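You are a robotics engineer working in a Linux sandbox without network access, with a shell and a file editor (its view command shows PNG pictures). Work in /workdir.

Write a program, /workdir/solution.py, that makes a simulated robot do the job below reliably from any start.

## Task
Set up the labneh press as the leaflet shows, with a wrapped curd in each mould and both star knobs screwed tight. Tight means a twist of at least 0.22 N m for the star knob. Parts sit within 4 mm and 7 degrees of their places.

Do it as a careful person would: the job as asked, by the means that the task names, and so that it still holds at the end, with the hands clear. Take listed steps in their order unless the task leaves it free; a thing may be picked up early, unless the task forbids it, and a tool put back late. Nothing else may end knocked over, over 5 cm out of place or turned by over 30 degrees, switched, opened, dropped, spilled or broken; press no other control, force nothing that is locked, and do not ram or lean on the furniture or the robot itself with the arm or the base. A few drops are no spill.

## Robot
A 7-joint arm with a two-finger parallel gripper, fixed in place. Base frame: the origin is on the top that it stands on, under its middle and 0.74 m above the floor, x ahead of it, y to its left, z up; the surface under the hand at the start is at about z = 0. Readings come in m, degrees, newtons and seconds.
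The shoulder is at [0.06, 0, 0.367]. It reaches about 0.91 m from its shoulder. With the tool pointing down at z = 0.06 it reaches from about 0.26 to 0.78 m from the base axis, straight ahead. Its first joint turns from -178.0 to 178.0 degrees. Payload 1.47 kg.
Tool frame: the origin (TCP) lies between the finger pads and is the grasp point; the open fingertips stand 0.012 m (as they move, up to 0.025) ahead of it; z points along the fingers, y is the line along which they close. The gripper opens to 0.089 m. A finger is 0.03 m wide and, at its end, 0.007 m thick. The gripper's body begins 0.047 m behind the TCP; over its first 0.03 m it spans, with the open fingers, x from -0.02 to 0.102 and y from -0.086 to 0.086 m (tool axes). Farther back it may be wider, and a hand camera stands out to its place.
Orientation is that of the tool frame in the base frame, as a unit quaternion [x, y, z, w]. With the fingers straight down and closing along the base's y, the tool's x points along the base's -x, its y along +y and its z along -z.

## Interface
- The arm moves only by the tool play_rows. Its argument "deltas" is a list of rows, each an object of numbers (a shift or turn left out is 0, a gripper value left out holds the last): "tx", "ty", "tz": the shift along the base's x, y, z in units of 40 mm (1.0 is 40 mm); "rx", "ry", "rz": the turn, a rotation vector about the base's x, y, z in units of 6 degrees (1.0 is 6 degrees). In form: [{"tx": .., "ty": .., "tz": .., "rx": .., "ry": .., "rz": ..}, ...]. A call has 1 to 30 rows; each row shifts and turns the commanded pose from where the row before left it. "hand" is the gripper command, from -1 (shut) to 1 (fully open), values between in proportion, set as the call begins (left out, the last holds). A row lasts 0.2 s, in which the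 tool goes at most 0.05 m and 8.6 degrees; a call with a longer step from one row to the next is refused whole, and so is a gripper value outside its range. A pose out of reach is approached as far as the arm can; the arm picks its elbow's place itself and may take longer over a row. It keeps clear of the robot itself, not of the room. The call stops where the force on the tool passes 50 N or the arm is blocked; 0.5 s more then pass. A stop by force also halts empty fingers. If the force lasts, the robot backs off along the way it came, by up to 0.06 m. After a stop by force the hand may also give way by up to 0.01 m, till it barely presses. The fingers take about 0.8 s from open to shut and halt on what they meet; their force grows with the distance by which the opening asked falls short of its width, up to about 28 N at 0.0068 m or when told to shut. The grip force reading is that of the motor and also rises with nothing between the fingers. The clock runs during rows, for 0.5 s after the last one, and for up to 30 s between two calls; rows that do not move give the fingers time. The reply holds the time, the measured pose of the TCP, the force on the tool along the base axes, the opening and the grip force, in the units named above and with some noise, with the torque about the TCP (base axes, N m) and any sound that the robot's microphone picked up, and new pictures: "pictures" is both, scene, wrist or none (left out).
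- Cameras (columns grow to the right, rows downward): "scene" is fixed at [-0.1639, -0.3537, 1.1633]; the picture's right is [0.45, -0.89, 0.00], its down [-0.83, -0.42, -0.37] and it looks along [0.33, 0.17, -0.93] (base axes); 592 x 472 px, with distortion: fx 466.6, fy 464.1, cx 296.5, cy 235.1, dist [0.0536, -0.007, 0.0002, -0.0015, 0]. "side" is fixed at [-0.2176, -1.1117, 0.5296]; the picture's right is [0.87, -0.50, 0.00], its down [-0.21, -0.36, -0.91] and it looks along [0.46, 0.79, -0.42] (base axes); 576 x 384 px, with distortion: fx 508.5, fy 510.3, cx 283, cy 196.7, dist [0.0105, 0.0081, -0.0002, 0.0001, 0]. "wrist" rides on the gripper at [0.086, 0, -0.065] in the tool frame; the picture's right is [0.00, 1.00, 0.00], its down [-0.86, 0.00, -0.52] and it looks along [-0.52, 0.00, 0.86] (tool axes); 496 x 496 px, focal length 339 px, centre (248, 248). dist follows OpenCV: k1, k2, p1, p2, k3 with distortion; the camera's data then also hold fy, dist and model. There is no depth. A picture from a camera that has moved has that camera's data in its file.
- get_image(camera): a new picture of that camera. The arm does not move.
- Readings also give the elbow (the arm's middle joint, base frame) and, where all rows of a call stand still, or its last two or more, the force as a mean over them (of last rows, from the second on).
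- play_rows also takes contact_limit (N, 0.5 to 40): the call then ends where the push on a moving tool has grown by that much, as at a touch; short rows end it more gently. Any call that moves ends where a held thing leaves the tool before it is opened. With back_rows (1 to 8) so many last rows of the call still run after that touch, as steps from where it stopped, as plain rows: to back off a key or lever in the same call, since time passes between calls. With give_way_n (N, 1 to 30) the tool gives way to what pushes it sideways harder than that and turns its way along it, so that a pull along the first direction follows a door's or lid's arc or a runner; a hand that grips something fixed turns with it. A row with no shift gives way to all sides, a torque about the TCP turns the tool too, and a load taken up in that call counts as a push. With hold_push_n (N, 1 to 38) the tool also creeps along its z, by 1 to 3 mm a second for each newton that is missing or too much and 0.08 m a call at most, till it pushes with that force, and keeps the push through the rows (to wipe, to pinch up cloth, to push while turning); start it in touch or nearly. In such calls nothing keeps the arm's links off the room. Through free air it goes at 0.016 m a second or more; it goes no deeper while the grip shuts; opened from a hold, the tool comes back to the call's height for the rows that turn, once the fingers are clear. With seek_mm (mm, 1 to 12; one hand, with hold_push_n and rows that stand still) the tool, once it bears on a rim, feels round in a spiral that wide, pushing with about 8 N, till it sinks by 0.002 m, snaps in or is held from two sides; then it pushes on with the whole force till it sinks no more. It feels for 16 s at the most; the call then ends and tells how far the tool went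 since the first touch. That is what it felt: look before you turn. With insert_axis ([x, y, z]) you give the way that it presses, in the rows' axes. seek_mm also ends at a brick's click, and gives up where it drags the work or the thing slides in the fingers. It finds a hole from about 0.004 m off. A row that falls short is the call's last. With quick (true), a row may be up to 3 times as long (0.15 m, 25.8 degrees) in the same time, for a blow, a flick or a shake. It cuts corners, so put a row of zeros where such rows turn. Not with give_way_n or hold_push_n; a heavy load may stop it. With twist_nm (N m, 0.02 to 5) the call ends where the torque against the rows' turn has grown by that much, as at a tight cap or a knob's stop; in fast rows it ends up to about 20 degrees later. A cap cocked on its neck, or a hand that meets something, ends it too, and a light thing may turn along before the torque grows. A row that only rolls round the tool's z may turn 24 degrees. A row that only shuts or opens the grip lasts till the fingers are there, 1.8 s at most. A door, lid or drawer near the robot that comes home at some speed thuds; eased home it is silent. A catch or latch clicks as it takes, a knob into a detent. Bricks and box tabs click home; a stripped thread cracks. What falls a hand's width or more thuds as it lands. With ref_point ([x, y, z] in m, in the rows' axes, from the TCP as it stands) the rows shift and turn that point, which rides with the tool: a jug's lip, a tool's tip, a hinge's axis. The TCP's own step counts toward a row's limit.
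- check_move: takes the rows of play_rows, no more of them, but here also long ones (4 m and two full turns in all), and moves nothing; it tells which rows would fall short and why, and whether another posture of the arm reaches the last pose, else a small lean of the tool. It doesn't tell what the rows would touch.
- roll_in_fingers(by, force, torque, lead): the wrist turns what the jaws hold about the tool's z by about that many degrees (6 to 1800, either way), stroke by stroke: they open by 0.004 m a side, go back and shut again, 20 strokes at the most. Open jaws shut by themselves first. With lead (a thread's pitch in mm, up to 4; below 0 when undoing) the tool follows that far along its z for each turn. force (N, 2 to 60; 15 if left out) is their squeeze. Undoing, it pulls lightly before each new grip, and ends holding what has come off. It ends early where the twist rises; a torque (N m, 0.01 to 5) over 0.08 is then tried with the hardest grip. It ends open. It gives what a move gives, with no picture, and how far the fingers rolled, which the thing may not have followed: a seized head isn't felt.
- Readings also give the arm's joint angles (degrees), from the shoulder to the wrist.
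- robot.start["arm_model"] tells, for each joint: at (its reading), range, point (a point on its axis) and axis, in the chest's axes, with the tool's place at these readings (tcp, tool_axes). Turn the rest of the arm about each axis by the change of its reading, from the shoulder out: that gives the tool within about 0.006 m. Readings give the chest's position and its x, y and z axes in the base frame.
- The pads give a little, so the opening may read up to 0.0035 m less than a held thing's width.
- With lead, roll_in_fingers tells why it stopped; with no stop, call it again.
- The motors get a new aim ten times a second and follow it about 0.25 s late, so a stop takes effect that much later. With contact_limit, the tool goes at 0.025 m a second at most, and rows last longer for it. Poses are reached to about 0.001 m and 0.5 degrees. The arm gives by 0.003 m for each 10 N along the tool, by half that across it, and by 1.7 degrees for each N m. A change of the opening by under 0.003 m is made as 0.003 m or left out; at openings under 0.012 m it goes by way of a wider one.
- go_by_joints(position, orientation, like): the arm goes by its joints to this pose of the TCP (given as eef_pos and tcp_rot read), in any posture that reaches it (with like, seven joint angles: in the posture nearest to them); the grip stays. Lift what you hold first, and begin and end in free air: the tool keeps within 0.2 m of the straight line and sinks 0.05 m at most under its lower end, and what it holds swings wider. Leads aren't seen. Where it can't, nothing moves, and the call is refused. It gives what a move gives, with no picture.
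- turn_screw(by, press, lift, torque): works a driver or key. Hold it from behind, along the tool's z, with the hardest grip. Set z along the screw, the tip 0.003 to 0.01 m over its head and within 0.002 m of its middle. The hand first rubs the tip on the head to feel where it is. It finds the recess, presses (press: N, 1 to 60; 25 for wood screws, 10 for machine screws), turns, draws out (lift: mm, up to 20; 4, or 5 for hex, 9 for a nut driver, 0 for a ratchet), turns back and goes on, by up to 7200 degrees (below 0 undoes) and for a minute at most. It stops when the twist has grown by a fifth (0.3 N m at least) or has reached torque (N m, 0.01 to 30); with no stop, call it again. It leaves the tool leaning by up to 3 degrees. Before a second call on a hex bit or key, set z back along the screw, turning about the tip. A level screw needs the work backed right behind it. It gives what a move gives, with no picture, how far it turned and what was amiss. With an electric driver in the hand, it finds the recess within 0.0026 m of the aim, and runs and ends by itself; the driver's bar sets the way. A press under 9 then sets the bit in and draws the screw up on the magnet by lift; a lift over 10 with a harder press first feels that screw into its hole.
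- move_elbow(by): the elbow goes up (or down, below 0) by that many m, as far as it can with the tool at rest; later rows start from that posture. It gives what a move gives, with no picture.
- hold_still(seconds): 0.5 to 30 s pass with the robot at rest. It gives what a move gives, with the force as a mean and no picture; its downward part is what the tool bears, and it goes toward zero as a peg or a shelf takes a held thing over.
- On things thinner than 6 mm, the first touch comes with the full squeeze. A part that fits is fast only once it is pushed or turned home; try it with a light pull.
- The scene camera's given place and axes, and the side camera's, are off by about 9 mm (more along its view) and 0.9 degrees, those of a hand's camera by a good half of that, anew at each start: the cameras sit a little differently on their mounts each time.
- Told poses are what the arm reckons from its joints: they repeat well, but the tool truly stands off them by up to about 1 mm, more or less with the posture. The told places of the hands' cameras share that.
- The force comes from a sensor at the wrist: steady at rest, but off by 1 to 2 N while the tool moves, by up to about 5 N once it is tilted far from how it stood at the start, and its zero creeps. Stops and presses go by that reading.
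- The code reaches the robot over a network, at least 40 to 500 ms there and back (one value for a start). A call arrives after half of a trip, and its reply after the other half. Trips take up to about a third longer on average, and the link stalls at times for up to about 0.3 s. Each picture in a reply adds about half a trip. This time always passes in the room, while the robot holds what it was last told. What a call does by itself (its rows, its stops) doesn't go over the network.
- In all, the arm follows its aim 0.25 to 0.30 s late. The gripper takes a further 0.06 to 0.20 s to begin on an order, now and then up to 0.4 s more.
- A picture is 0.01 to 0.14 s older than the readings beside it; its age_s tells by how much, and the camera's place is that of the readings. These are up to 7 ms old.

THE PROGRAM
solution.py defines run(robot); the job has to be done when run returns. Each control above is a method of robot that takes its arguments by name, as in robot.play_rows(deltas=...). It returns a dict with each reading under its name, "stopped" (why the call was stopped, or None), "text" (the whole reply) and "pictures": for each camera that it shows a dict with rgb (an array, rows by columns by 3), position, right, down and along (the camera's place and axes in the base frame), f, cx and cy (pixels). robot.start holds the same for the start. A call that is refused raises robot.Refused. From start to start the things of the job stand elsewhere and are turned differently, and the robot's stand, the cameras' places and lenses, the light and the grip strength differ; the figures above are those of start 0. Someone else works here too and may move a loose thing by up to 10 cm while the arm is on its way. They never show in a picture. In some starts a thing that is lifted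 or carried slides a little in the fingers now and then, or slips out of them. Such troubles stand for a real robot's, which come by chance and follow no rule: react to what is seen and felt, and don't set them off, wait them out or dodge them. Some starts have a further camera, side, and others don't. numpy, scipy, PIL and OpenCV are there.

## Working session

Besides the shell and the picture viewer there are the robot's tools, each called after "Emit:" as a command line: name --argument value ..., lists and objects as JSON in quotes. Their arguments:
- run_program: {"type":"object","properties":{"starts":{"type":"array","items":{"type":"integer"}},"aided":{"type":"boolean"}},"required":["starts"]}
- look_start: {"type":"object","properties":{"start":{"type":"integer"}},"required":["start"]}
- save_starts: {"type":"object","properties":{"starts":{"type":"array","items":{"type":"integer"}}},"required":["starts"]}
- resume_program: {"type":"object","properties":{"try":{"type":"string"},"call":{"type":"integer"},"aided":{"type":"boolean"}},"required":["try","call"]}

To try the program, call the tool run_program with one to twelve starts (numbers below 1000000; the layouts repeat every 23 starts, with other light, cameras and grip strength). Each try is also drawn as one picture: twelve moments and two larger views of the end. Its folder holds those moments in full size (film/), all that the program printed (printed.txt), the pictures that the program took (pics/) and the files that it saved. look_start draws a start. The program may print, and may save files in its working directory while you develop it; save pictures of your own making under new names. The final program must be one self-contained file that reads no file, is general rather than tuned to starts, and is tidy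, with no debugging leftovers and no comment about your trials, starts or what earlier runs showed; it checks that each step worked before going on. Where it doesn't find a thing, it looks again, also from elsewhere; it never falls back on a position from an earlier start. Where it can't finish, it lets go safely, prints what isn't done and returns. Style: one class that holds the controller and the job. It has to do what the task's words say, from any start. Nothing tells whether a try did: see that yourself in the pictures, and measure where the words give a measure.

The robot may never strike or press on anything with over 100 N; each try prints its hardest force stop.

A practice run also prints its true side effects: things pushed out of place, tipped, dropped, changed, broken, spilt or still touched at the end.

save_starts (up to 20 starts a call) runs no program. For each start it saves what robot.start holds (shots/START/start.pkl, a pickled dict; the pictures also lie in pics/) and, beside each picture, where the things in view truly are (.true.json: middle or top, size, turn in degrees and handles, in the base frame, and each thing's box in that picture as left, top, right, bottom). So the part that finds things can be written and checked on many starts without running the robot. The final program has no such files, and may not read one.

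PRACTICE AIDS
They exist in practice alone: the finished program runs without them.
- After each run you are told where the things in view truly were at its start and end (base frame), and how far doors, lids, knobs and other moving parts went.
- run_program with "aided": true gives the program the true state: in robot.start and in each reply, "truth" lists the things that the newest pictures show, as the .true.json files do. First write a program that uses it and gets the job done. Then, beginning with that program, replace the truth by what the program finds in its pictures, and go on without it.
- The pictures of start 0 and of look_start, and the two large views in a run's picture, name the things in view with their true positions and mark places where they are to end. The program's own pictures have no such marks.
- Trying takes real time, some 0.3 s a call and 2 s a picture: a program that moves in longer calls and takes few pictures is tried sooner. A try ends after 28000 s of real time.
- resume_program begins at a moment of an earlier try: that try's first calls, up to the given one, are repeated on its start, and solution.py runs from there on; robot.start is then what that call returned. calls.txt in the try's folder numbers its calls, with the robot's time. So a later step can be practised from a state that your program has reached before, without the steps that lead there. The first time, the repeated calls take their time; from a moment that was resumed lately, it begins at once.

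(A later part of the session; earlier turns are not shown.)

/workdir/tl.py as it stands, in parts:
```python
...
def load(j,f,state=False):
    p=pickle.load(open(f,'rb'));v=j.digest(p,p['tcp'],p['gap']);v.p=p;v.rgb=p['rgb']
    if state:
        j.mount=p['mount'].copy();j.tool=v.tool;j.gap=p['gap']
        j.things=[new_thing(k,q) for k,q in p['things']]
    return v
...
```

Emit:
run_program --starts '[212,213,214,215,216,217,218,219,220,221,222,227]'

```text
start 212: the program ran to its end; ended at 1411 s after 618 calls; force stops 0; side effects: none; picture: runs/038_start212/film.png
truly, at the start (base frame, m): press base middle [0.066, -0.285, 0.072], turned 172.0 degrees; whey tray middle [0.336, -0.103, 0.01], turned 156.0 degrees; press bar middle [0.253, 0.12, 0.009], turned -92.0 degrees; cheese mould middle [0.183, 0.339, 0.028], turned -79.0 degrees; wrapped curd middle [0.154, -0.62, 0.02], turned -92.0 degrees; wooden plunger middle [0.467, -0.34, 0.017], turned 43.0 degrees; thrust collar middle [0.248, -0.616, 0.005], turned -88.0 degrees; cheese mould middle [0.179, 0.055, 0.028], turned 113.0 degrees; wrapped curd middle [0.423, -0.478, 0.02], turned 131.0 degrees; wooden plunger middle [0.35, 0.153, 0.017], turned 0.0 degrees; thrust collar middle [0.135, -0.427, 0.005], turned 34.0 degrees; star knob middle [0.293, -0.316, 0.011], turned -131.0 degrees; star knob middle [0.038, -0.521, 0.011], turned 136.0 degrees; slate board middle [0.3, -0.465, 0.004], turned -90.0 degrees
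truly, at the end (base frame, m): press base middle [0.066, -0.284, 0.072], turned 172.0 degrees; whey tray middle [0.066, -0.285, 0.034], turned 172.0 degrees; press bar middle [0.066, -0.284, 0.115], turned 172.0 degrees; cheese mould middle [0.103, -0.29, 0.056], turned 153.0 degrees; wrapped curd middle [0.026, -0.279, 0.052], turned -112.0 degrees; wooden plunger middle [0.103, -0.29, 0.089], turned 5.0 degrees; thrust collar middle [0.165, -0.298, 0.13], turned -81.0 degrees; cheese mould middle [0.027, -0.279, 0.056], turned 76.0 degrees; wrapped curd middle [0.102, -0.29, 0.052], turned 124.0 degrees; wooden plunger middle [0.028, -0.279, 0.089], turned -127.0 degrees; thrust collar middle [-0.033, -0.27, 0.129], turned -5.0 degrees; star knob middle [-0.033, -0.27, 0.145], turned -147.0 degrees; star knob middle [0.165, -0.298, 0.146], turned 160.0 degrees

start 213: the program ran to its end; ended at 1423 s after 551 calls; force stops 0; side effects: none; picture: runs/038_start213/film.png
truly, at the start (base frame, m): press base middle [0.451, 0.022, 0.072], turned -8.0 degrees; whey tray middle [0.189, 0.273, 0.01], turned -82.0 degrees; press bar middle [0.289, 0.346, 0.009], turned -90.0 degrees; cheese mould middle [0.373, 0.516, 0.028], turned 100.0 degrees; wrapped curd middle [0.187, -0.235, 0.02], turned 13.0 degrees; wooden plunger middle [0.332, 0.166, 0.017], turned 156.0 degrees; thrust collar middle [0.514, -0.243, 0.005], turned -169.0 degrees; cheese mould middle [0.366, 0.325, 0.028], turned 75.0 degrees; wrapped curd middle [0.495, -0.159, 0.02], turned -171.0 degrees; wooden plunger middle [0.223, 0.481, 0.017], turned 55.0 degrees; thrust collar middle [0.201, -0.038, 0.005], turned -175.0 degrees; star knob middle [0.199, 0.087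, 0.011], turned 85.0 degrees; star knob middle [0.366, -0.406, 0.011], turned 169.0 degrees; slate board middle [0.35, -0.215, 0.004], turned -90.0 degrees
truly, at the end (base frame, m): press base middle [0.451, 0.022, 0.072], turned -8.0 degrees; whey tray middle [0.451, 0.022, 0.034], turned 172.0 degrees; press bar middle [0.451, 0.022, 0.115], turned 172.0 degrees; cheese mould middle [0.489, 0.017, 0.056], turned 77.0 degrees; wrapped curd middle [0.488, 0.017, 0.052], turned 82.0 degrees; wooden plunger middle [0.414, 0.028, 0.089], turned 133.0 degrees; cheese mould middle [0.414, 0.027, 0.056], turned 38.0 degrees; wrapped curd middle [0.414, 0.028, 0.052], turned -149.0 degrees; wooden plunger middle [0.488, 0.017, 0.089], turned -12.0 degrees; star knob middle [0.352, 0.035, 0.145], turned -82.0 degrees; star knob middle [0.55, 0.009, 0.145], turned 46.0 degrees; slate board middle [0.35, -0.215, 0.004], turned -90.0 degrees; press leaflet middle [0.553, 0.374, 0.133], turned -86.0 degrees

start 214: the program ran to its end; ended at 1492 s after 593 calls; force stops 0; side effects: none; picture: runs/038_start214/film.png
truly, at the start (base frame, m): press base middle [0.554, -0.086, 0.072], turned -42.0 degrees; whey tray middle [0.453, 0.298, 0.01], turned -117.0 degrees; press bar middle [0.764, 0.272, 0.009], turned -127.0 degrees; cheese mould middle [0.754, 0.427, 0.028], turned -66.0 degrees; wrapped curd middle [0.13, -0.245, 0.02], turned 63.0 degrees; wooden plunger middle [0.551, 0.111, 0.017], turned 150.0 degrees; thrust collar middle [0.057, -0.224, 0.005], turned 52.0 degrees; cheese mould middle [0.636, 0.334, 0.028], turned -147.0 degrees; wrapped curd middle [0.313, 0.019, 0.02], turned -72.0 degrees; wooden plunger middle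 [0.65, -0.007, 0.017], turned 84.0 degrees; thrust collar middle [0.415, -0.329, 0.005], turned 25.0 degrees; star knob middle [0.202, -0.31, 0.011], turned 108.0 degrees; star knob middle [0.339, 0.093, 0.011], turned 142.0 degrees; slate board middle [0.308, -0.187, 0.004], turned -135.0 degrees
truly, at the end (base frame, m): press base middle [0.554, -0.086, 0.072], turned -43.0 degrees; whey tray middle [0.555, -0.086, 0.034], turned 138.0 degrees; press bar middle [0.554, -0.086, 0.115], turned -42.0 degrees; cheese mould middle [0.527, -0.061, 0.056], turned -92.0 degrees; wrapped curd middle [0.528, -0.062, 0.052], turned 127.0 degrees; wooden plunger middle [0.528, -0.061, 0.089], turned 123.0 degrees; thrust collar middle [0.628, -0.153, 0.129], turned 132.0 degrees; cheese mould middle [0.583, -0.112, 0.056], turned -176.0 degrees; wrapped curd middle [0.583, -0.114, 0.052], turned -99.0 degrees; wooden plunger middle [0.583, -0.111, 0.089], turned 103.0 degrees; thrust collar middle [0.48, -0.018, 0.13], turned 74.0 degrees; star knob middle [0.48, -0.018, 0.146], turned -175.0 degrees; star knob middle [0.628, -0.153, 0.145], turned 107.0 degrees; slate board middle [0.308, -0.187, 0.004], turned -135.0 degrees

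start 215: the program ran to its end; ended at 1725 s after 760 calls; force stops 0; side effects: none; picture: runs/038_start215/film.png
truly, at the start (base frame, m): press base middle [0.171, -0.251, 0.072], turned 2.0 degrees; whey tray middle [0.398, -0.093, 0.01], turned -89.0 degrees; press bar middle [0.313, 0.108, 0.009], turned -88.0 degrees; cheese mould middle [0.224, 0.374, 0.028], turned 134.0 degrees; wrapped curd middle [0.329, -0.578, 0.02], turned -27.0 degrees; wooden plunger middle [0.26, -0.116, 0.017], turned 68.0 degrees; thrust collar middle [0.105, -0.55, 0.005], turned 146.0 degrees; cheese mould middle [0.171, 0.245, 0.028], turned -125.0 degrees; wrapped curd middle [0.35, -0.24, 0.02], turned -8.0 degrees; wooden plunger middle [0.209, 0.082, 0.017], turned -72.0 degrees; thrust collar middle [0.464, -0.449, 0.005], turned -71.0 degrees; star knob middle [0.179, -0.456, 0.011], turned 111.0 degrees; star knob middle [0.266, -0.395, 0.011], turned -11.0 degrees; slate board middle [0.35, -0.415, 0.004], turned -90.0 degrees
truly, at the end (base frame, m): press base middle [0.171, -0.25, 0.072], turned 1.0 degrees; whey tray middle [0.171, -0.25, 0.034], turned 1.0 degrees; press bar middle [0.172, -0.25, 0.115], turned -179.0 degrees; cheese mould middle [0.209, -0.25, 0.056], turned 31.0 degrees; wrapped curd middle [0.208, -0.251, 0.052], turned -24.0 degrees; wooden plunger middle [0.133, -0.251, 0.089], turned 25.0 degrees; thrust collar middle [0.271, -0.247, 0.129], turned -168.0 degrees; cheese mould middle [0.133, -0.251, 0.056], turned 148.0 degrees; wrapped curd middle [0.135, -0.25, 0.052], turned -42.0 degrees; wooden plunger middle [0.209, -0.249, 0.089], turned -131.0 degrees; thrust collar middle [0.071, -0.252, 0.13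], turned -115.0 degrees; star knob middle [0.071, -0.252, 0.146], turned 143.0 degrees; star knob middle [0.271, -0.247, 0.145], turned -11.0 degrees; slate board middle [0.35, -0.415, 0.004], turned -90.0 degrees

start 216: the program ran to its end; ended at 1338 s after 589 calls; force stops 0; side effects: none; picture: runs/038_start216/film.png
truly, at the start (base frame, m): press base middle [0.244, 0.15, 0.072], turned -63.0 degrees; whey tray middle [0.483, 0.249, 0.01], turned -103.0 degrees; press bar middle [0.794, 0.345, 0.009], turned -127.0 degrees; cheese mould middle [0.642, 0.365, 0.028], turned -132.0 degrees; wrapped curd middle [0.393, -0.239, 0.02], turned 108.0 degrees; wooden plunger middle [0.831, 0.259, 0.017], turned 74.0 degrees; thrust collar middle [0.256, -0.206, 0.005], turned 63.0 degrees; cheese mould middle [0.612, 0.459, 0.028], turned -125.0 degrees; wrapped curd middle [0.636, -0.026, 0.02], turned 125.0 degrees; wooden plunger middle [0.697, 0.028, 0.017], turned -66.0 degrees; thrust collar middle [0.353, -0.021, 0.005], turned 107.0 degrees; star knob middle [0.517, -0.115, 0.011], turned -149.0 degrees; star knob middle [0.188, -0.079, 0.011], turned 152.0 degrees
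truly, at the end (base frame, m): press base middle [0.243, 0.149, 0.072], turned -62.0 degrees; whey tray middle [0.243, 0.15, 0.034], turned -62.0 degrees; press bar middle [0.243, 0.149, 0.115], turned 118.0 degrees; cheese mould middle [0.226, 0.183, 0.056], turned -89.0 degrees; wrapped curd middle [0.227, 0.182, 0.052], turned -164.0 degrees; wooden plunger middle [0.227, 0.183, 0.089], turned 101.0 degrees; thrust collar middle [0.196, 0.237, 0.129], turned 166.0 degrees; cheese mould middle [0.261, 0.116, 0.056], turned -97.0 degrees; wrapped curd middle [0.261, 0.116, 0.052], turned -178.0 degrees; wooden plunger middle [0.26, 0.117, 0.089], turned -8.0 degrees; thrust collar middle [0.289, 0.06, 0.129], turned 148.0 degrees; star knob middle [0.289, 0.061, 0.145], turned 18.0 degrees; star knob middle [0.196, 0.238, 0.145], turned 47.0 degrees

start 217: the program ran to its end; ended at 1578 s after 734 calls; force stops 0; side effects: none; picture: runs/038_start217/film.png
truly, at the start (base frame, m): press base middle [0.115, -0.225, 0.072], turned 13.0 degrees; whey tray middle [0.24, -0.013, 0.01], turned -128.0 degrees; press bar middle [0.187, 0.225, 0.009], turned -177.0 degrees; cheese mould middle [0.163, 0.347, 0.028], turned 135.0 degrees; wrapped curd middle [0.491, -0.462, 0.02], turned 168.0 degrees; wooden plunger middle [0.345, 0.132, 0.017], turned -56.0 degrees; thrust collar middle [0.326, -0.427, 0.005], turned -162.0 degrees; cheese mould middle [0.378, 0.453, 0.028], turned 41.0 degrees; wrapped curd middle [0.463, -0.109, 0.02], turned -168.0 degrees; wooden plunger middle [0.4, 0.317, 0.017], turned 62.0 degrees; thrust collar middle [0.358, -0.181, 0.005], turned 92.0 degrees; star knob middle [0.142, -0.38, 0.011],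 turned 83.0 degrees; star knob middle [0.259, -0.468, 0.011], turned -101.0 degrees; press leaflet middle [0.557, 0.35, 0.133], turned -88.0 degrees
truly, at the end (base frame, m): press base middle [0.115, -0.224, 0.072], turned 14.0 degrees; whey tray middle [0.115, -0.225, 0.034], turned -166.0 degrees; press bar middle [0.115, -0.224, 0.116], turned 14.0 degrees; cheese mould middle [0.077, -0.234, 0.056], turned -61.0 degrees; wrapped curd middle [0.078, -0.235, 0.052], turned 107.0 degrees; wooden plunger middle [0.149, -0.216, 0.089], turned -148.0 degrees; thrust collar middle [0.018, -0.247, 0.13], turned 179.0 degrees; cheese mould middle [0.15, -0.216, 0.056], turned -54.0 degrees; wrapped curd middle [0.15, -0.215, 0.052], turned 156.0 degrees; wooden plunger middle [0.077, -0.235, 0.089], turned -89.0 degrees; thrust collar middle [0.212, -0.201, 0.129], turned 75.0 degrees; star knob middle [0.018, -0.247, 0.146], turned -129.0 degrees; star knob middle [0.212, -0.201, 0.145], turned -78.0 degrees; slate board middle [0.35, -0.315, 0.004], turned -90.0 degrees

start 218: the program ran to its end; ended at 1287 s after 567 calls; force stops 0; side effects: none; picture: runs/038_start218/film.png
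truly, at the start (base frame, m): press base middle [0.365, 0.118, 0.072], turned 82.0 degrees; whey tray middle [0.159, 0.385, 0.01], turned -86.0 degrees; press bar middle [0.25, 0.463, 0.009], turned -87.0 degrees; cheese mould middle [0.189, 0.668, 0.028], turned 68.0 degrees; wrapped curd middle [0.169, 0.056, 0.02], turned 93.0 degrees; wooden plunger middle [0.387, 0.44, 0.017], turned 108.0 degrees; thrust collar middle [0.233, -0.27, 0.005], turned 171.0 degrees; cheese mould middle [0.355, 0.33, 0.028], turned -17.0 degrees; wrapped curd middle [0.162, -0.099, 0.02], turned -9.0 degrees; wooden plunger middle [0.372, 0.614, 0.017], turned 87.0 degrees; thrust collar middle [0.102, -0.158, 0.005], turned -163.0 degrees; star knob middle [0.565, -0.134, 0.011], turned 41.0 degrees; star knob middle [0.4, -0.263, 0.011], turned -41.0 degrees; slate board middle [0.35, -0.115, 0.004], turned -90.0 degrees
truly, at the end (base frame, m): press base middle [0.364, 0.118, 0.072], turned 82.0 degrees; whey tray middle [0.365, 0.117, 0.034], turned -98.0 degrees; press bar middle [0.364, 0.118, 0.116], turned -99.0 degrees; cheese mould middle [0.37, 0.155, 0.056], turned 30.0 degrees; wrapped curd middle [0.359, 0.082, 0.052], turned 116.0 degrees; wooden plunger middle [0.37, 0.155, 0.089], turned 70.0 degrees; thrust collar middle [0.379, 0.216, 0.129], turned -92.0 degrees; cheese mould middle [0.36, 0.08, 0.056], turned -25.0 degrees; wrapped curd middle [0.371, 0.153, 0.052], turned 10.0 degrees; wooden plunger middle [0.36, 0.08, 0.089], turned 50.0 degrees; star knob middle [0.35, 0.019, 0.146], turned -120.0 degrees; star knob middle [0.379, 0.217, 0.145], turned 22.0 degrees; press leaflet middle [0.556, 0.533, 0.133], turned -90.0 degrees; slate board middle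 [0.35, -0.115, 0.004], turned -90.0 degrees

start 219: the program ran to its end; ended at 1656 s after 656 calls; force stops 0; side effects: none; picture: runs/038_start219/film.png
truly, at the start (base frame, m): press base middle [0.088, -0.424, 0.072], turned 114.0 degrees; whey tray middle [0.324, -0.296, 0.01], turned 160.0 degrees; press bar middle [0.203, -0.017, 0.009], turned -82.0 degrees; cheese mould middle [0.339, 0.346, 0.028], turned -126.0 degrees; wrapped curd middle [0.246, -0.436, 0.028], turned 16.0 degrees; wooden plunger middle [0.423, -0.065, 0.017], turned 94.0 degrees; thrust collar middle [0.308, -0.663, 0.005], turned -169.0 degrees; cheese mould middle [0.219, 0.166, 0.028], turned 85.0 degrees; wrapped curd middle [0.359, -0.547, 0.024], turned -85.0 degrees; wooden plunger middle [0.388, 0.127, 0.017], turned 153.0 degrees; thrust collar middle [0.508, -0.569, 0.005], turned 66.0 degrees; star knob middle [0.251, -0.682, 0.011], turned 180.0 degrees; star knob middle [0.415, -0.43, 0.011], turned -138.0 degrees; slate board middle [0.287, -0.501, 0.004], turned -79.0 degrees
truly, at the end (base frame, m): press base middle [0.088, -0.423, 0.072], turned 114.0 degrees; whey tray middle [0.088, -0.424, 0.034], turned 114.0 degrees; press bar middle [0.087, -0.423, 0.116], turned 114.0 degrees; cheese mould middle [0.103, -0.459, 0.056], turned 80.0 degrees; wrapped curd middle [0.073, -0.39, 0.052], turned -4.0 degrees; wooden plunger middle [0.072, -0.391, 0.089], turned 29.0 degrees; thrust collar middle [0.047, -0.332, 0.129], turned 96.0 degrees; cheese mould middle [0.072, -0.39, 0.056], turned -41.0 degrees; wrapped curd middle [0.103, -0.459, 0.052], turned -107.0 degrees; wooden plunger middle [0.103, -0.458, 0.089], turned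 42.0 degrees; thrust collar middle [0.128, -0.514, 0.13], turned 29.0 degrees; star knob middle [0.047, -0.332, 0.145], turned -174.0 degrees; star knob middle [0.129, -0.515, 0.146], turned 20.0 degrees; slate board middle [0.287, -0.501, 0.004], turned -79.0 degrees

start 220: the program ran to its end; ended at 1433 s after 632 calls; force stops 0; side effects: none; picture: runs/038_start220/film.png
truly, at the start (base frame, m): press base middle [0.151, -0.272, 0.072], turned -28.0 degrees; whey tray middle [0.481, -0.159, 0.01], turned 176.0 degrees; press bar middle [0.216, 0.185, 0.009], turned -68.0 degrees; cheese mould middle [0.253, 0.373, 0.028], turned 124.0 degrees; wrapped curd middle [0.321, -0.519, 0.02], turned 54.0 degrees; wooden plunger middle [0.335, -0.05, 0.017], turned -34.0 degrees; thrust collar middle [0.385, -0.606, 0.005], turned -7.0 degrees; cheese mould middle [0.363, 0.088, 0.028], turned -109.0 degrees; wrapped curd middle [0.446, -0.386, 0.028], turned -47.0 degrees; wooden plunger middle [0.452, -0.018, 0.017], turned 171.0 degrees; thrust collar middle [0.325, -0.399, 0.005], turned -132.0 degrees; star knob middle [0.322, -0.653, 0.011], turned -58.0 degrees; star knob middle [0.097, -0.531, 0.011], turned -41.0 degrees; slate board middle [0.433, -0.313, 0.004], turned -67.0 degrees
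truly, at the end (base frame, m): press base middle [0.15, -0.272, 0.072], turned -28.0 degrees; whey tray middle [0.151, -0.272, 0.034], turned 152.0 degrees; press bar middle [0.151, -0.271, 0.115], turned -28.0 degrees; cheese mould middle [0.117, -0.254, 0.056], turned 6.0 degrees; wrapped curd middle [0.184, -0.288, 0.052], turned 41.0 degrees; wooden plunger middle [0.118, -0.254, 0.089], turned -91.0 degrees; thrust collar middle [0.239, -0.318, 0.129], turned -7.0 degrees; cheese mould middle [0.185, -0.29, 0.056], turned 163.0 degrees; wrapped curd middle [0.115, -0.255, 0.052], turned -75.0 degrees; wooden plunger middle [0.185, -0.29, 0.089], turned 98.0 degrees; thrust collar middle [0.063, -0.224, 0.129], turned -161.0 degrees; star knob middle [0.239, -0.318, 0.145], turned -17.0 degrees; star knob middle [0.062, -0.225, 0.145], turned -172.0 degrees

start 221: the program ran to its end; ended at 1445 s after 660 calls; force stops 0; side effects: none; picture: runs/038_start221/film.png
truly, at the start (base frame, m): press base middle [0.51, -0.153, 0.072], turned 59.0 degrees; whey tray middle [0.413, 0.161, 0.01], turned -115.0 degrees; press bar middle [0.586, 0.13, 0.009], turned -141.0 degrees; cheese mould middle [0.572, 0.406, 0.028], turned -138.0 degrees; wrapped curd middle [0.214, 0.05, 0.02], turned 2.0 degrees; wooden plunger middle [0.7, 0.136, 0.017], turned -41.0 degrees; thrust collar middle [0.173, -0.106, 0.005], turned -1.0 degrees; cheese mould middle [0.55, 0.308, 0.028], turned 73.0 degrees; wrapped curd middle [0.329, -0.345, 0.02], turned -67.0 degrees; wooden plunger middle [0.75, 0.257, 0.017], turned -136.0 degrees; thrust collar middle [0.048, -0.351, 0.005], turned 92.0 degrees; star knob middle [0.122, -0.146, 0.011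], turned -147.0 degrees; star knob middle [0.02, -0.224, 0.011], turned -2.0 degrees; press leaflet middle [0.849, 0.062, 0.133], turned -138.0 degrees
truly, at the end (base frame, m): press base middle [0.51, -0.153, 0.072], turned 59.0 degrees; whey tray middle [0.51, -0.152, 0.034], turned -121.0 degrees; press bar middle [0.51, -0.152, 0.115], turned -121.0 degrees; cheese mould middle [0.53, -0.119, 0.056], turned -170.0 degrees; wrapped curd middle [0.53, -0.118, 0.052], turned -133.0 degrees; wooden plunger middle [0.493, -0.185, 0.089], turned -72.0 degrees; thrust collar middle [0.457, -0.238, 0.13], turned -16.0 degrees; cheese mould middle [0.492, -0.185, 0.056], turned 59.0 degrees; wrapped curd middle [0.492, -0.183, 0.052], turned -23.0 degrees; wooden plunger middle [0.53, -0.119, 0.089], turned -166.0 degrees; thrust collar middle [0.561, -0.067, 0.129], turned -163.0 degrees; star knob middle [0.458, -0.238, 0.146], turned -100.0 degrees; star knob middle [0.561, -0.067, 0.145], turned 151.0 degrees; press leaflet middle [0.849, 0.062, 0.133], turned -138.0 degrees

start 222: the program ran to its end; ended at 1215 s after 571 calls; force stops 0; side effects: none; picture: runs/038_start222/film.png
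truly, at the start (base frame, m): press base middle [0.216, -0.418, 0.072], turned -89.0 degrees; whey tray middle [0.197, -0.139, 0.01], turned 21.0 degrees; press bar middle [0.3, 0.07, 0.009], turned -90.0 degrees; cheese mould middle [0.199, 0.155, 0.028], turned -52.0 degrees; wrapped curd middle [0.37, -0.356, 0.02], turned -136.0 degrees; wooden plunger middle [0.356, -0.01, 0.017], turned -1.0 degrees; thrust collar middle [0.155, -0.647, 0.005], turned -151.0 degrees; cheese mould middle [0.383, 0.149, 0.028], turned 106.0 degrees; wrapped curd middle [0.084, -0.518, 0.02], turned -48.0 degrees; wooden plunger middle [0.428, -0.224, 0.017], turned 37.0 degrees; thrust collar middle [0.278, -0.778, 0.005], turned 122.0 degrees; star knob middle [0.201, -0.744, 0.011], turned -136.0 degrees; star knob middle [0.312, -0.648, 0.011], turned -47.0 degrees; slate board middle [0.35, -0.515, 0.004], turned -90.0 degrees
truly, at the end (base frame, m): press base middle [0.216, -0.418, 0.072], turned -89.0 degrees; whey tray middle [0.216, -0.418, 0.034], turned -89.0 degrees; press bar middle [0.216, -0.417, 0.115], turned 91.0 degrees; cheese mould middle [0.217, -0.457, 0.056], turned -112.0 degrees; wrapped curd middle [0.216, -0.381, 0.052], turned -166.0 degrees; wooden plunger middle [0.218, -0.457, 0.089], turned -75.0 degrees; thrust collar middle [0.215, -0.318, 0.129], turned -136.0 degrees; cheese mould middle [0.216, -0.381, 0.056], turned 2.0 degrees; wrapped curd middle [0.217, -0.458, 0.052], turned -33.0 degrees; wooden plunger middle [0.216, -0.381, 0.089], turned -8.0 degrees; thrust collar middle [0.217, -0.518, 0.129], turned 151.0 degrees; star knob middle [0.215, -0.318, 0.145], turned 82.0 degrees; star knob middle [0.217, -0.518, 0.145], turned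 133.0 degrees; slate board middle [0.35, -0.515, 0.004], turned -90.0 degrees

start 227: the program ran to its end; ended at 1665 s after 696 calls; force stops 0; side effects: none; picture: runs/038_start227/film.png
truly, at the start (base frame, m): press base middle [0.143, -0.31, 0.072], turned 89.0 degrees; whey tray middle [0.185, -0.073, 0.01], turned -101.0 degrees; press bar middle [0.33, 0.06, 0.009], turned -88.0 degrees; cheese mould middle [0.393, 0.228, 0.028], turned 178.0 degrees; wrapped curd middle [0.24, -0.645, 0.02], turned -107.0 degrees; thrust collar middle [0.16, -0.654, 0.005], turned -137.0 degrees; cheese mould middle [0.418, -0.147, 0.028], turned -14.0 degrees; wrapped curd middle [0.291, -0.229, 0.02], turned -90.0 degrees; wooden plunger middle [0.241, 0.105, 0.017], turned -172.0 degrees; thrust collar middle [0.377, -0.332, 0.005], turned 44.0 degrees; star knob middle [0.373, -0.707, 0.011], turned 87.0 degrees; star knob middle [0.244, -0.497, 0.011], turned -159.0 degrees; press leaflet middle [0.563, 0.164, 0.133], turned -91.0 degrees
truly, at the end (base frame, m): press base middle [0.142, -0.31, 0.072], turned 89.0 degrees; whey tray middle [0.142, -0.311, 0.034], turned -91.0 degrees; press bar middle [0.142, -0.311, 0.115], turned 89.0 degrees; cheese mould middle [0.142, -0.349, 0.056], turned 101.0 degrees; wrapped curd middle [0.141, -0.274, 0.052], turned -110.0 degrees; wooden plunger middle [0.142, -0.349, 0.089], turned -151.0 degrees; thrust collar middle [0.144, -0.211, 0.129], turned -139.0 degrees; cheese mould middle [0.143, -0.273, 0.056], turned -75.0 degrees; wrapped curd middle [0.144, -0.349, 0.052], turned -122.0 degrees; wooden plunger middle [0.142, -0.274, 0.089], turned 82.0 degrees; thrust collar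 middle [0.14, -0.41, 0.13], turned 13.0 degrees; star knob middle [0.141, -0.41, 0.146], turned 154.0 degrees; star knob middle [0.144, -0.21, 0.145], turned -173.0 degrees; slate board middle [0.35, -0.465, 0.004], turned -90.0 degrees
```

```bash
cd /workdir; wc -c runs/03[78]_*/printed.txt; for r in runs/03[78]_*; do cmp -s $r/solution.py solution.py && s=same || s=DIFF; echo $r $s pics $(ls $r/pics/*.png | wc -l) calls $(wc -l < $r/calls.txt); done; head -5 runs/038_start215/calls.txt; ls runs/038_start215/pics | head -6; cat runs/038_start215/pics/$(ls runs/038_start215/pics | grep json | sed -n 30p)
```

```text
0 runs/037_start200/printed.txt
0 runs/037_start201/printed.txt
0 runs/037_start202/printed.txt
0 runs/037_start203/printed.txt
0 runs/037_start204/printed.txt
0 runs/037_start205/printed.txt
0 runs/037_start206/printed.txt
0 runs/037_start207/printed.txt
0 runs/037_start208/printed.txt
0 runs/037_start209/printed.txt
0 runs/037_start210/printed.txt
0 runs/037_start211/printed.txt
0 runs/038_start212/printed.txt
0 runs/038_start213/printed.txt
0 runs/038_start214/printed.txt
0 runs/038_start215/printed.txt
0 runs/038_start216/printed.txt
0 runs/038_start217/printed.txt
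0 runs/038_start218/printed.txt
0 runs/038_start219/printed.txt
0 runs/038_start220/printed.txt
0 runs/038_start221/printed.txt
0 runs/038_start222/printed.txt
0 runs/038_start227/printed.txt
0 total
runs/037_start200 same pics 156 calls 931
runs/037_start201 same pics 151 calls 818
runs/037_start202 same pics 154 calls 663
runs/037_start203 same pics 147 calls 580
runs/037_start204 same pics 152 calls 647
runs/037_start205 same pics 179 calls 766
runs/037_start206 same pics 137 calls 597
runs/037_start207 same pics 146 calls 665
runs/037_start208 same pics 173 calls 836
runs/037_start209 same pics 191 calls 962
runs/037_start210 same pics 172 calls 830
runs/037_start211 same pics 132 calls 578
runs/038_start212 same pics 147 calls 614
runs/038_start213 same pics 133 calls 551
runs/038_start214 same pics 143 calls 592
runs/038_start215 same pics 169 calls 757
runs/038_start216 same pics 146 calls 589
runs/038_start217 same pics 158 calls 724
runs/038_start218 same pics 134 calls 566
runs/038_start219 same pics 149 calls 648
runs/038_start220 same pics 150 calls 628
runs/038_start221 same pics 157 calls 660
runs/038_start222 same pics 136 calls 568
runs/038_start227 same pics 157 calls 683
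1 0.3 s check_move
2 4.8 s play_rows
3 5.0 s check_move
4 11.3 s play_rows
5 15.2 s play_rows
000_scene.json
000_scene.png
000_side.json
000_side.png
000_wrist.json
000_wrist.png
{"position": [0.4534, -0.166, 0.2498], "right": [-0.7656, -0.5171, -0.3825], "down": [-0.6101, 0.7723, 0.1773], "along": [0.2037, 0.3691, -0.9068], "f": 338.7, "cx": 248.0, "cy": 248.0, "age_s": 0.034}
```

View /workdir/runs/038_start213/film.png

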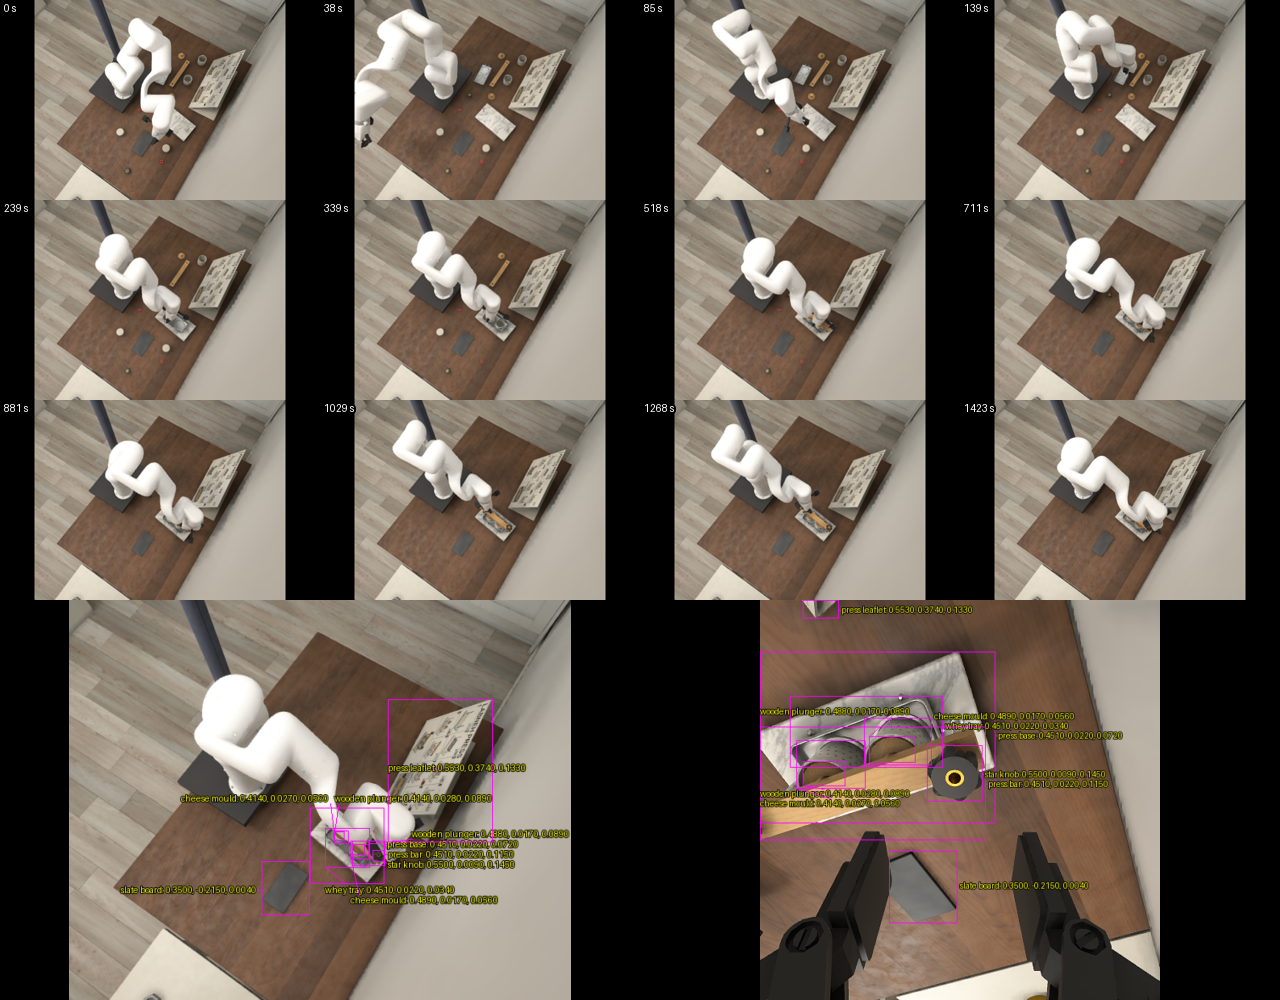

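View /workdir/runs/038_start218/film.png

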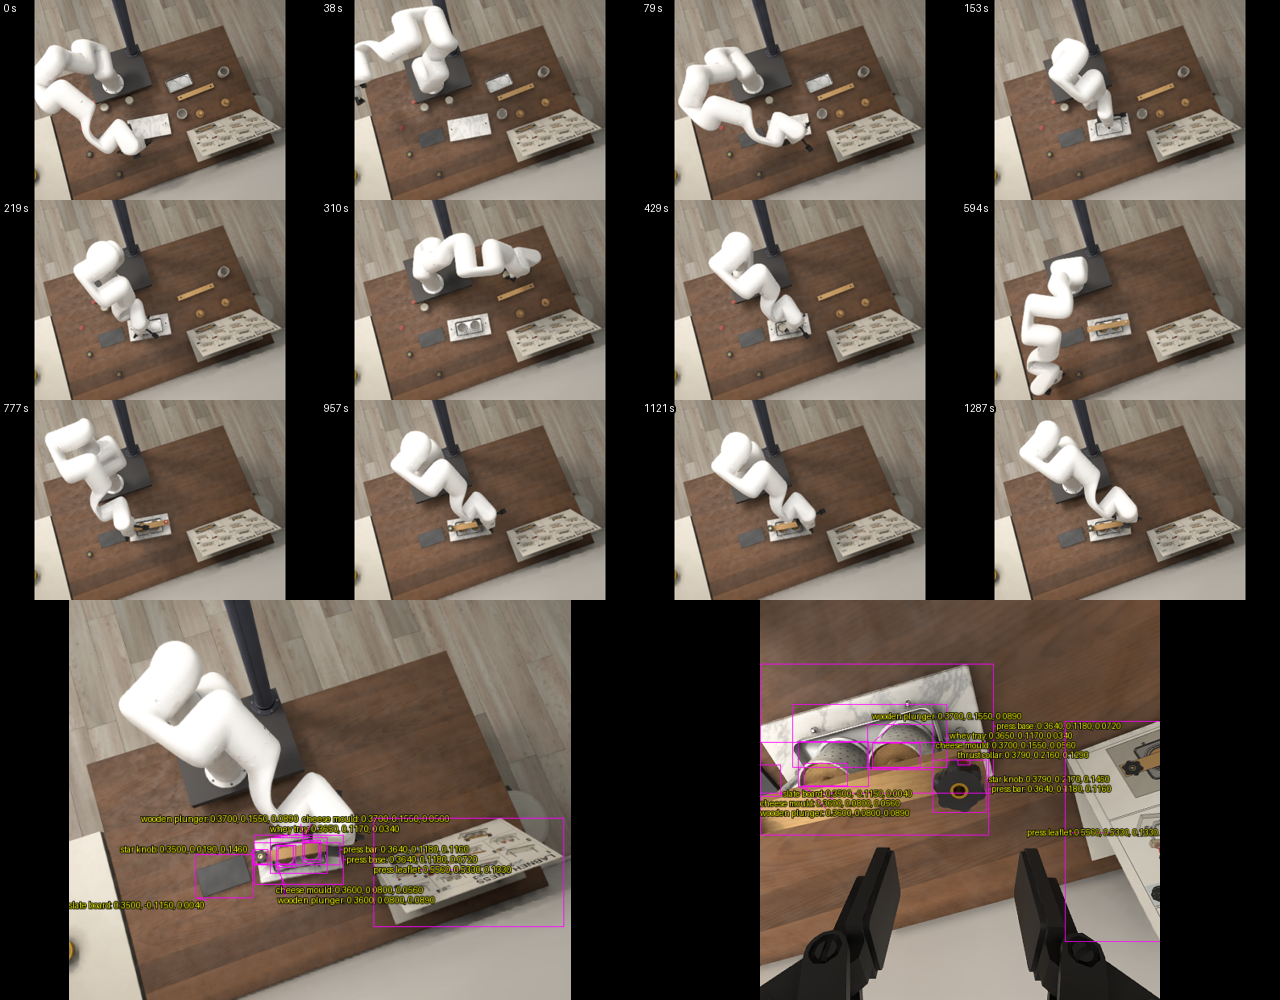

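```bash
cd /workdir && cat > sheet.py <<'EOF'
import sys, glob, json, numpy as np, cv2
def pics(run):
    out = []
    for f in sorted(glob.glob(f'runs/{run}/pics/*_wrist.png'))[1:]:
        j = json.load(open(f[:-4] + '.json'))
        R = np.c_[j['right'], j['down'], j['along']]
        from scipy.spatial.transform import Rotation as Ro
        C = Ro.from_rotvec([0, -31.1, 0], degrees=True).as_matrix() @ Ro.from_rotvec([0, 0, 90], degrees=True).as_matrix()
        T = R @ C.T
        out.append((f, np.array(j['position']) - T @ [0.086, 0, -0.0645], np.degrees(np.arccos(np.clip(-T[2, 2], -1, 1)))))
    return out
def keep(run):
    P = pics(run)[17:]
    k = []
    for i, (f, p, t) in enumerate(P):
        # drop the long series of views during knob strokes
        same = [q for _, q, _ in P[max(0, i - 3):i] if np.linalg.norm((q - p)[:2]) < 0.006 and abs(q[2] - p[2]) < 0.04]
        if len(same) == 3 and p[2] > 0.14: continue
        k.append((f, p, t))
    return k
if __name__ == '__main__':
    run = sys.argv[1]; k = keep(run); S = 132; cols = 12
    rows = -(-len(k) // cols); im = np.zeros((rows * S, cols * S, 3), np.uint8)
    for i, (f, p, t) in enumerate(k):
        a = cv2.resize(cv2.imread(f), (S, S), interpolation=cv2.INTER_AREA)
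        cv2.putText(a, f.split('/')[-1][:3], (2, 12), 0, 0.42, (0, 255, 255), 1)
        im[i // cols * S:(i // cols + 1) * S, i % cols * S:(i % cols + 1) * S] = a
    cv2.imwrite(f'/tmp/sheet_{run}.png', im)
EOF
python3 - <<'EOF'
import glob, sys
sys.path.insert(0,'/workdir')
from sheet import *
for r in sorted(glob.glob('runs/03[78]_*')):
    run=r.split('/')[1]; k=keep(run)
    s=''.join(('L' if p[2]<0.055 else 'h' if p[2]<0.125 and t<40 else 'P' if t<3 else 'v') for f,p,t in k)
    print(run,len(k),s)
EOF
for r in 038_start213 038_start218; do python3 sheet.py $r; done
```

```text
037_start200 65 hLhPPhPPvhLhPhLhPhLPPhLPPhvPPvPPhLPPhLPPhLPPhLPPhLPPhLPPPhLPPPPPP
037_start201 68 hLhhvPPhLhPhLhPhLPPhLPPhLPPhLPPhLPPhLPPhLPPhLPPPhLPPPPPvPPPPvPPPPPPP
037_start202 86 hvPPPPvhLhhvPPhLhPhLhhPhLPPhLPPhLPPhLPPhLPPhLPPhLhhLPvhLPPPhLhvPPvPPvPPhLhvPPhLPPPPPPP
037_start203 77 hLhhvPPhvPPvPPvPPhLhPhLhPhLPPhLPPhLPPhLPPhLPPhLPPhLPPvPPvPPhLPPhLPPPhLPPPPPPP
037_start204 74 hLhhPPvhLhPhLhPhLLPPPhLPPhLPPhLPPhLPPhLPPhLPPhLhhLPPPhLPPPPPvPPPPvPPPPPPPP
037_start205 111 hLhhPPvhLhPvvvvvvvvvvvvvvvvvvvvvvvvvvvvvvhhhvPPhvPPvPPhLhPhLPPhLhhLPPhLPPhLPPhLPvhLhhLPPhLPPhLPPPhLhhLPPPPPPPPP
037_start206 69 hLhhvPPhLhPhLhhLhPhLPPhLhhLLPPhLPPhLPPhLPPhLPPhLPPhLPPPhLhhLPPPPPPPPP
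037_start207 79 hLhhvvvhLhhLhPhLhPhLPPhLPPhLPPhLPPhLPPhLPPhLvPPvPPvPPhLPPhLPPPhLhhLPPPPPPPPPPPP
037_start208 92 hLPPvPPvhLhPPPvvPPhLhhPPvhLhPhLhPhLPPvPPhLhhLPvvhLPPhPPvvPPhLPPhLPPhLPPhLPPhLPPPhLPPPPPPPPPP
037_start209 109 hLhhPPPPvhPPvvPPhLhPhLhPhLPPhLPPPhLPPhLPPhLPPhLPPhLPPvvPPPPvhLPPvvPPPPvhLPvhLhhLPPvvPPvPPhLhvPPhLPPPhLPPPPPPP
037_start210 80 hLvPPvPPhLhhPPvhLhPhLhhLhPhLPPvPPhLhhhLPPhLPhhLPPhLhhLPPhLPPhLPPhLPPPhLPPPPPPPPP
037_start211 63 hLhhPPvhLhPhhLhPhLPPPvPPhhPPhLPPhLPPhLPPhLPPhLPPhLPPPhLPPPPPPPP
038_start212 78 hLhhPPvhLhPvvvvvvvvvPPvhLhvPPhLhPhLPPPhLPPPhLPPhLPPhLPPhLPPhLPPhLPPPhLPPPPPPPP
038_start213 65 hLhhvPPhLhPhLhPhLPPhLPPhLPPhLPPhLPPhLhhLPPhLPPhLPPPhLhhLPPPPPPPPP
038_start214 76 hLhhvPPhhhhLhPhLhPhLPPhLPPhLPPhLPPhLhhLPPhLPPhLPPhLPPPhLvPPPPvhLPPPPPPPPPPPP
038_start215 101 hLhhvPPvPvhLhhvPPvPvhLhhPPvhLhPhLhPhPPvvPPvPPhLPPhLhhvPPvPPvPPhLLPPhLPPhLPPhLPPhLPPhLPPhLPPPhLPPPPPPP
038_start216 66 hLhhPPvhLhPhLhPhLPPhLPPhLPPhLhhLPPhLhhLPPhLPPhLPPhLPPPhLhhLPPPPPPP
038_start217 89 hLhhPvvhLhPhLhPhLPPhLLPPhLPPhLvPPvPPhLPPhLPPvPPvPPhLhvPPhLhvPPhLPvhLPPhLPPhLPPPhLPPPPPPPP
038_start218 67 hLhhvPPhLhPhLhPhLhhLPPhLhhLPPhLPPhLPPhLPPhLhhLPPhLPPhLPPPhLPPPPPPPP
038_start219 82 hLhhvPPhLhPhLPPvPPvhLhPvPPhLhhLLPPvPPhhPPhLPPhLPPhLhhLPPhLhhLPPhLPPhLPPPhLPPPPPPPP
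038_start220 66 hLhhvPvhLhPhLhPhLPPvPPhhPPhLPPhLPPhLPPhLPPhLPPhLPPPhLPPPPPPPPPPPPP
038_start221 88 hLhhvPPhLhPhLhPhLPPhLhhLhhvPPvPPhLPPhLPPPhLhhLPPhLPPhLhhLPPhLPPhLhhLPPPhPPvPPvhLPPPPPPPP
038_start222 66 hLhhvPPhLhPhLhPhLPPhLPPPhLPPhLPPhLPPhLhhLPPhLPPhLPPPhLhhLPPPPPPPPP
038_start227 76 hLhhvPPvPPhLhhvPPhLhPhLhPhLPPPhLPPhLPPhLPPhLPvhLPPhLPPhLhhLPPPhLPPPPPPPPPPPP
```

View /tmp/sheet_038_start213.png

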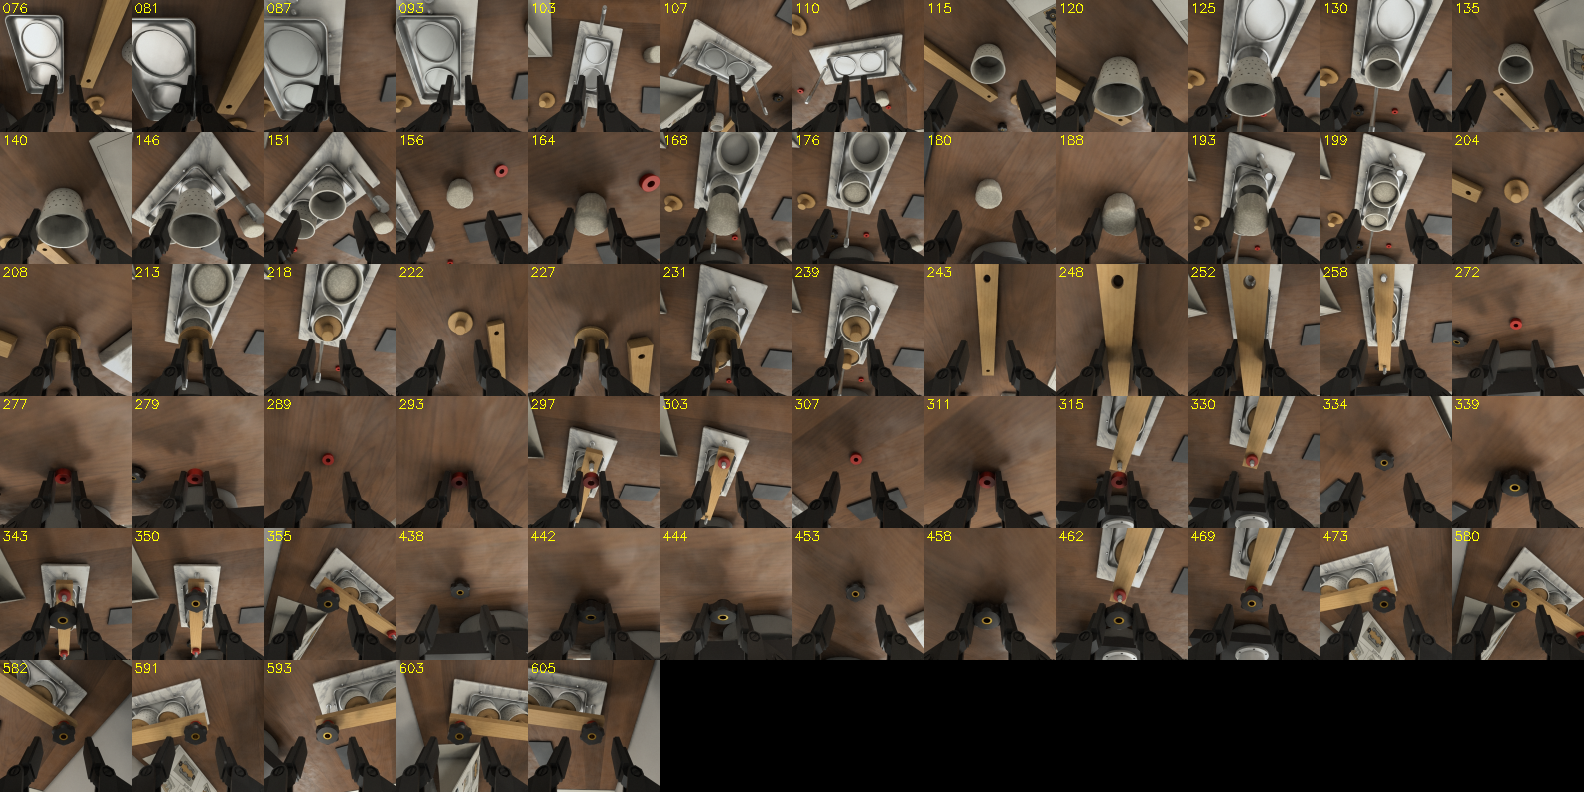

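View /tmp/sheet_038_start218.png

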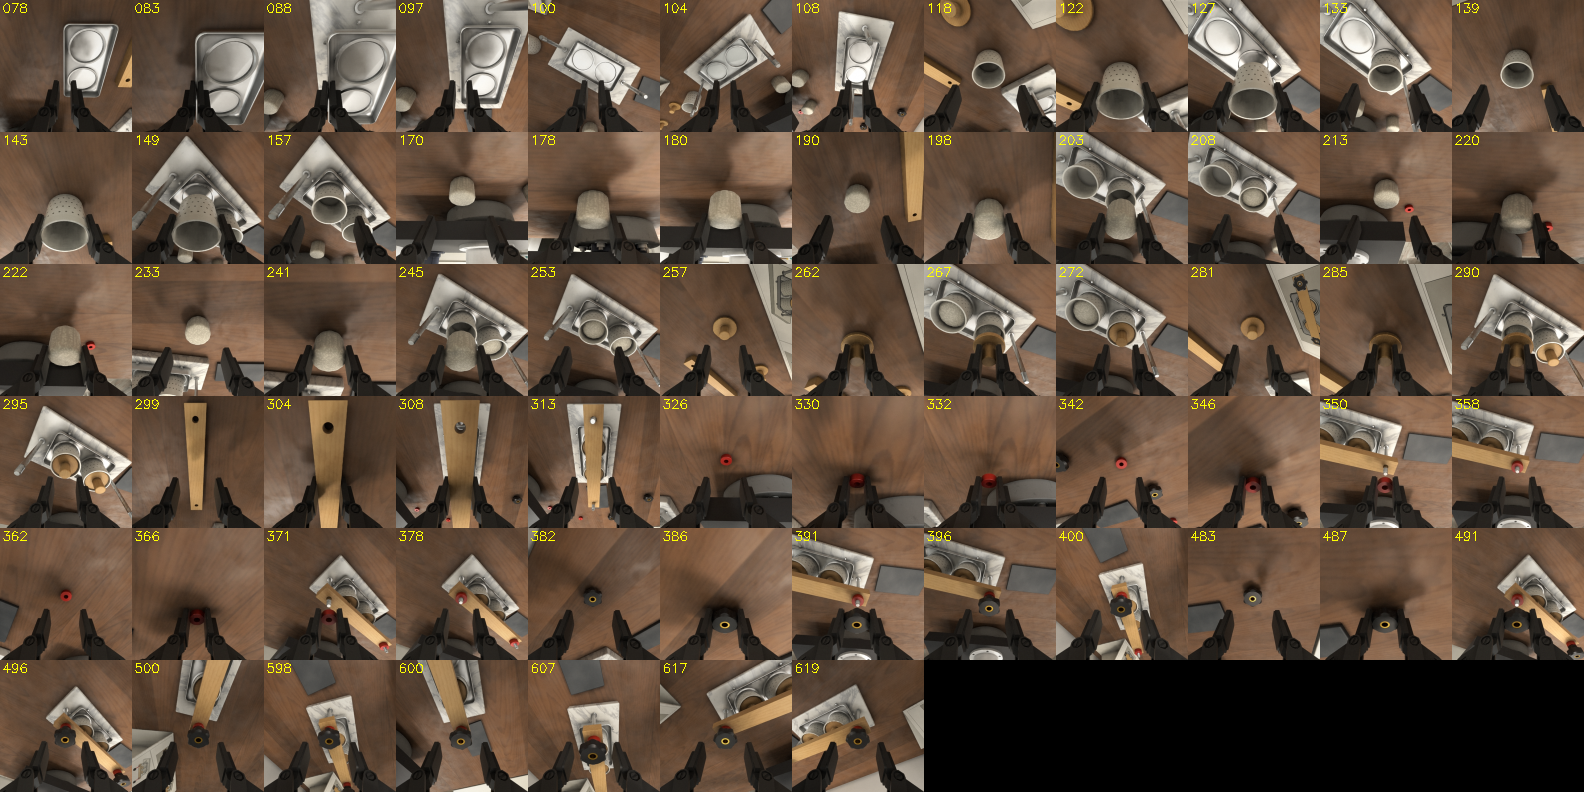

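```bash
cd /workdir && for r in runs/03[78]_*; do python3 sheet.py ${r#runs/}; done; echo ok
```

```text
ok
```

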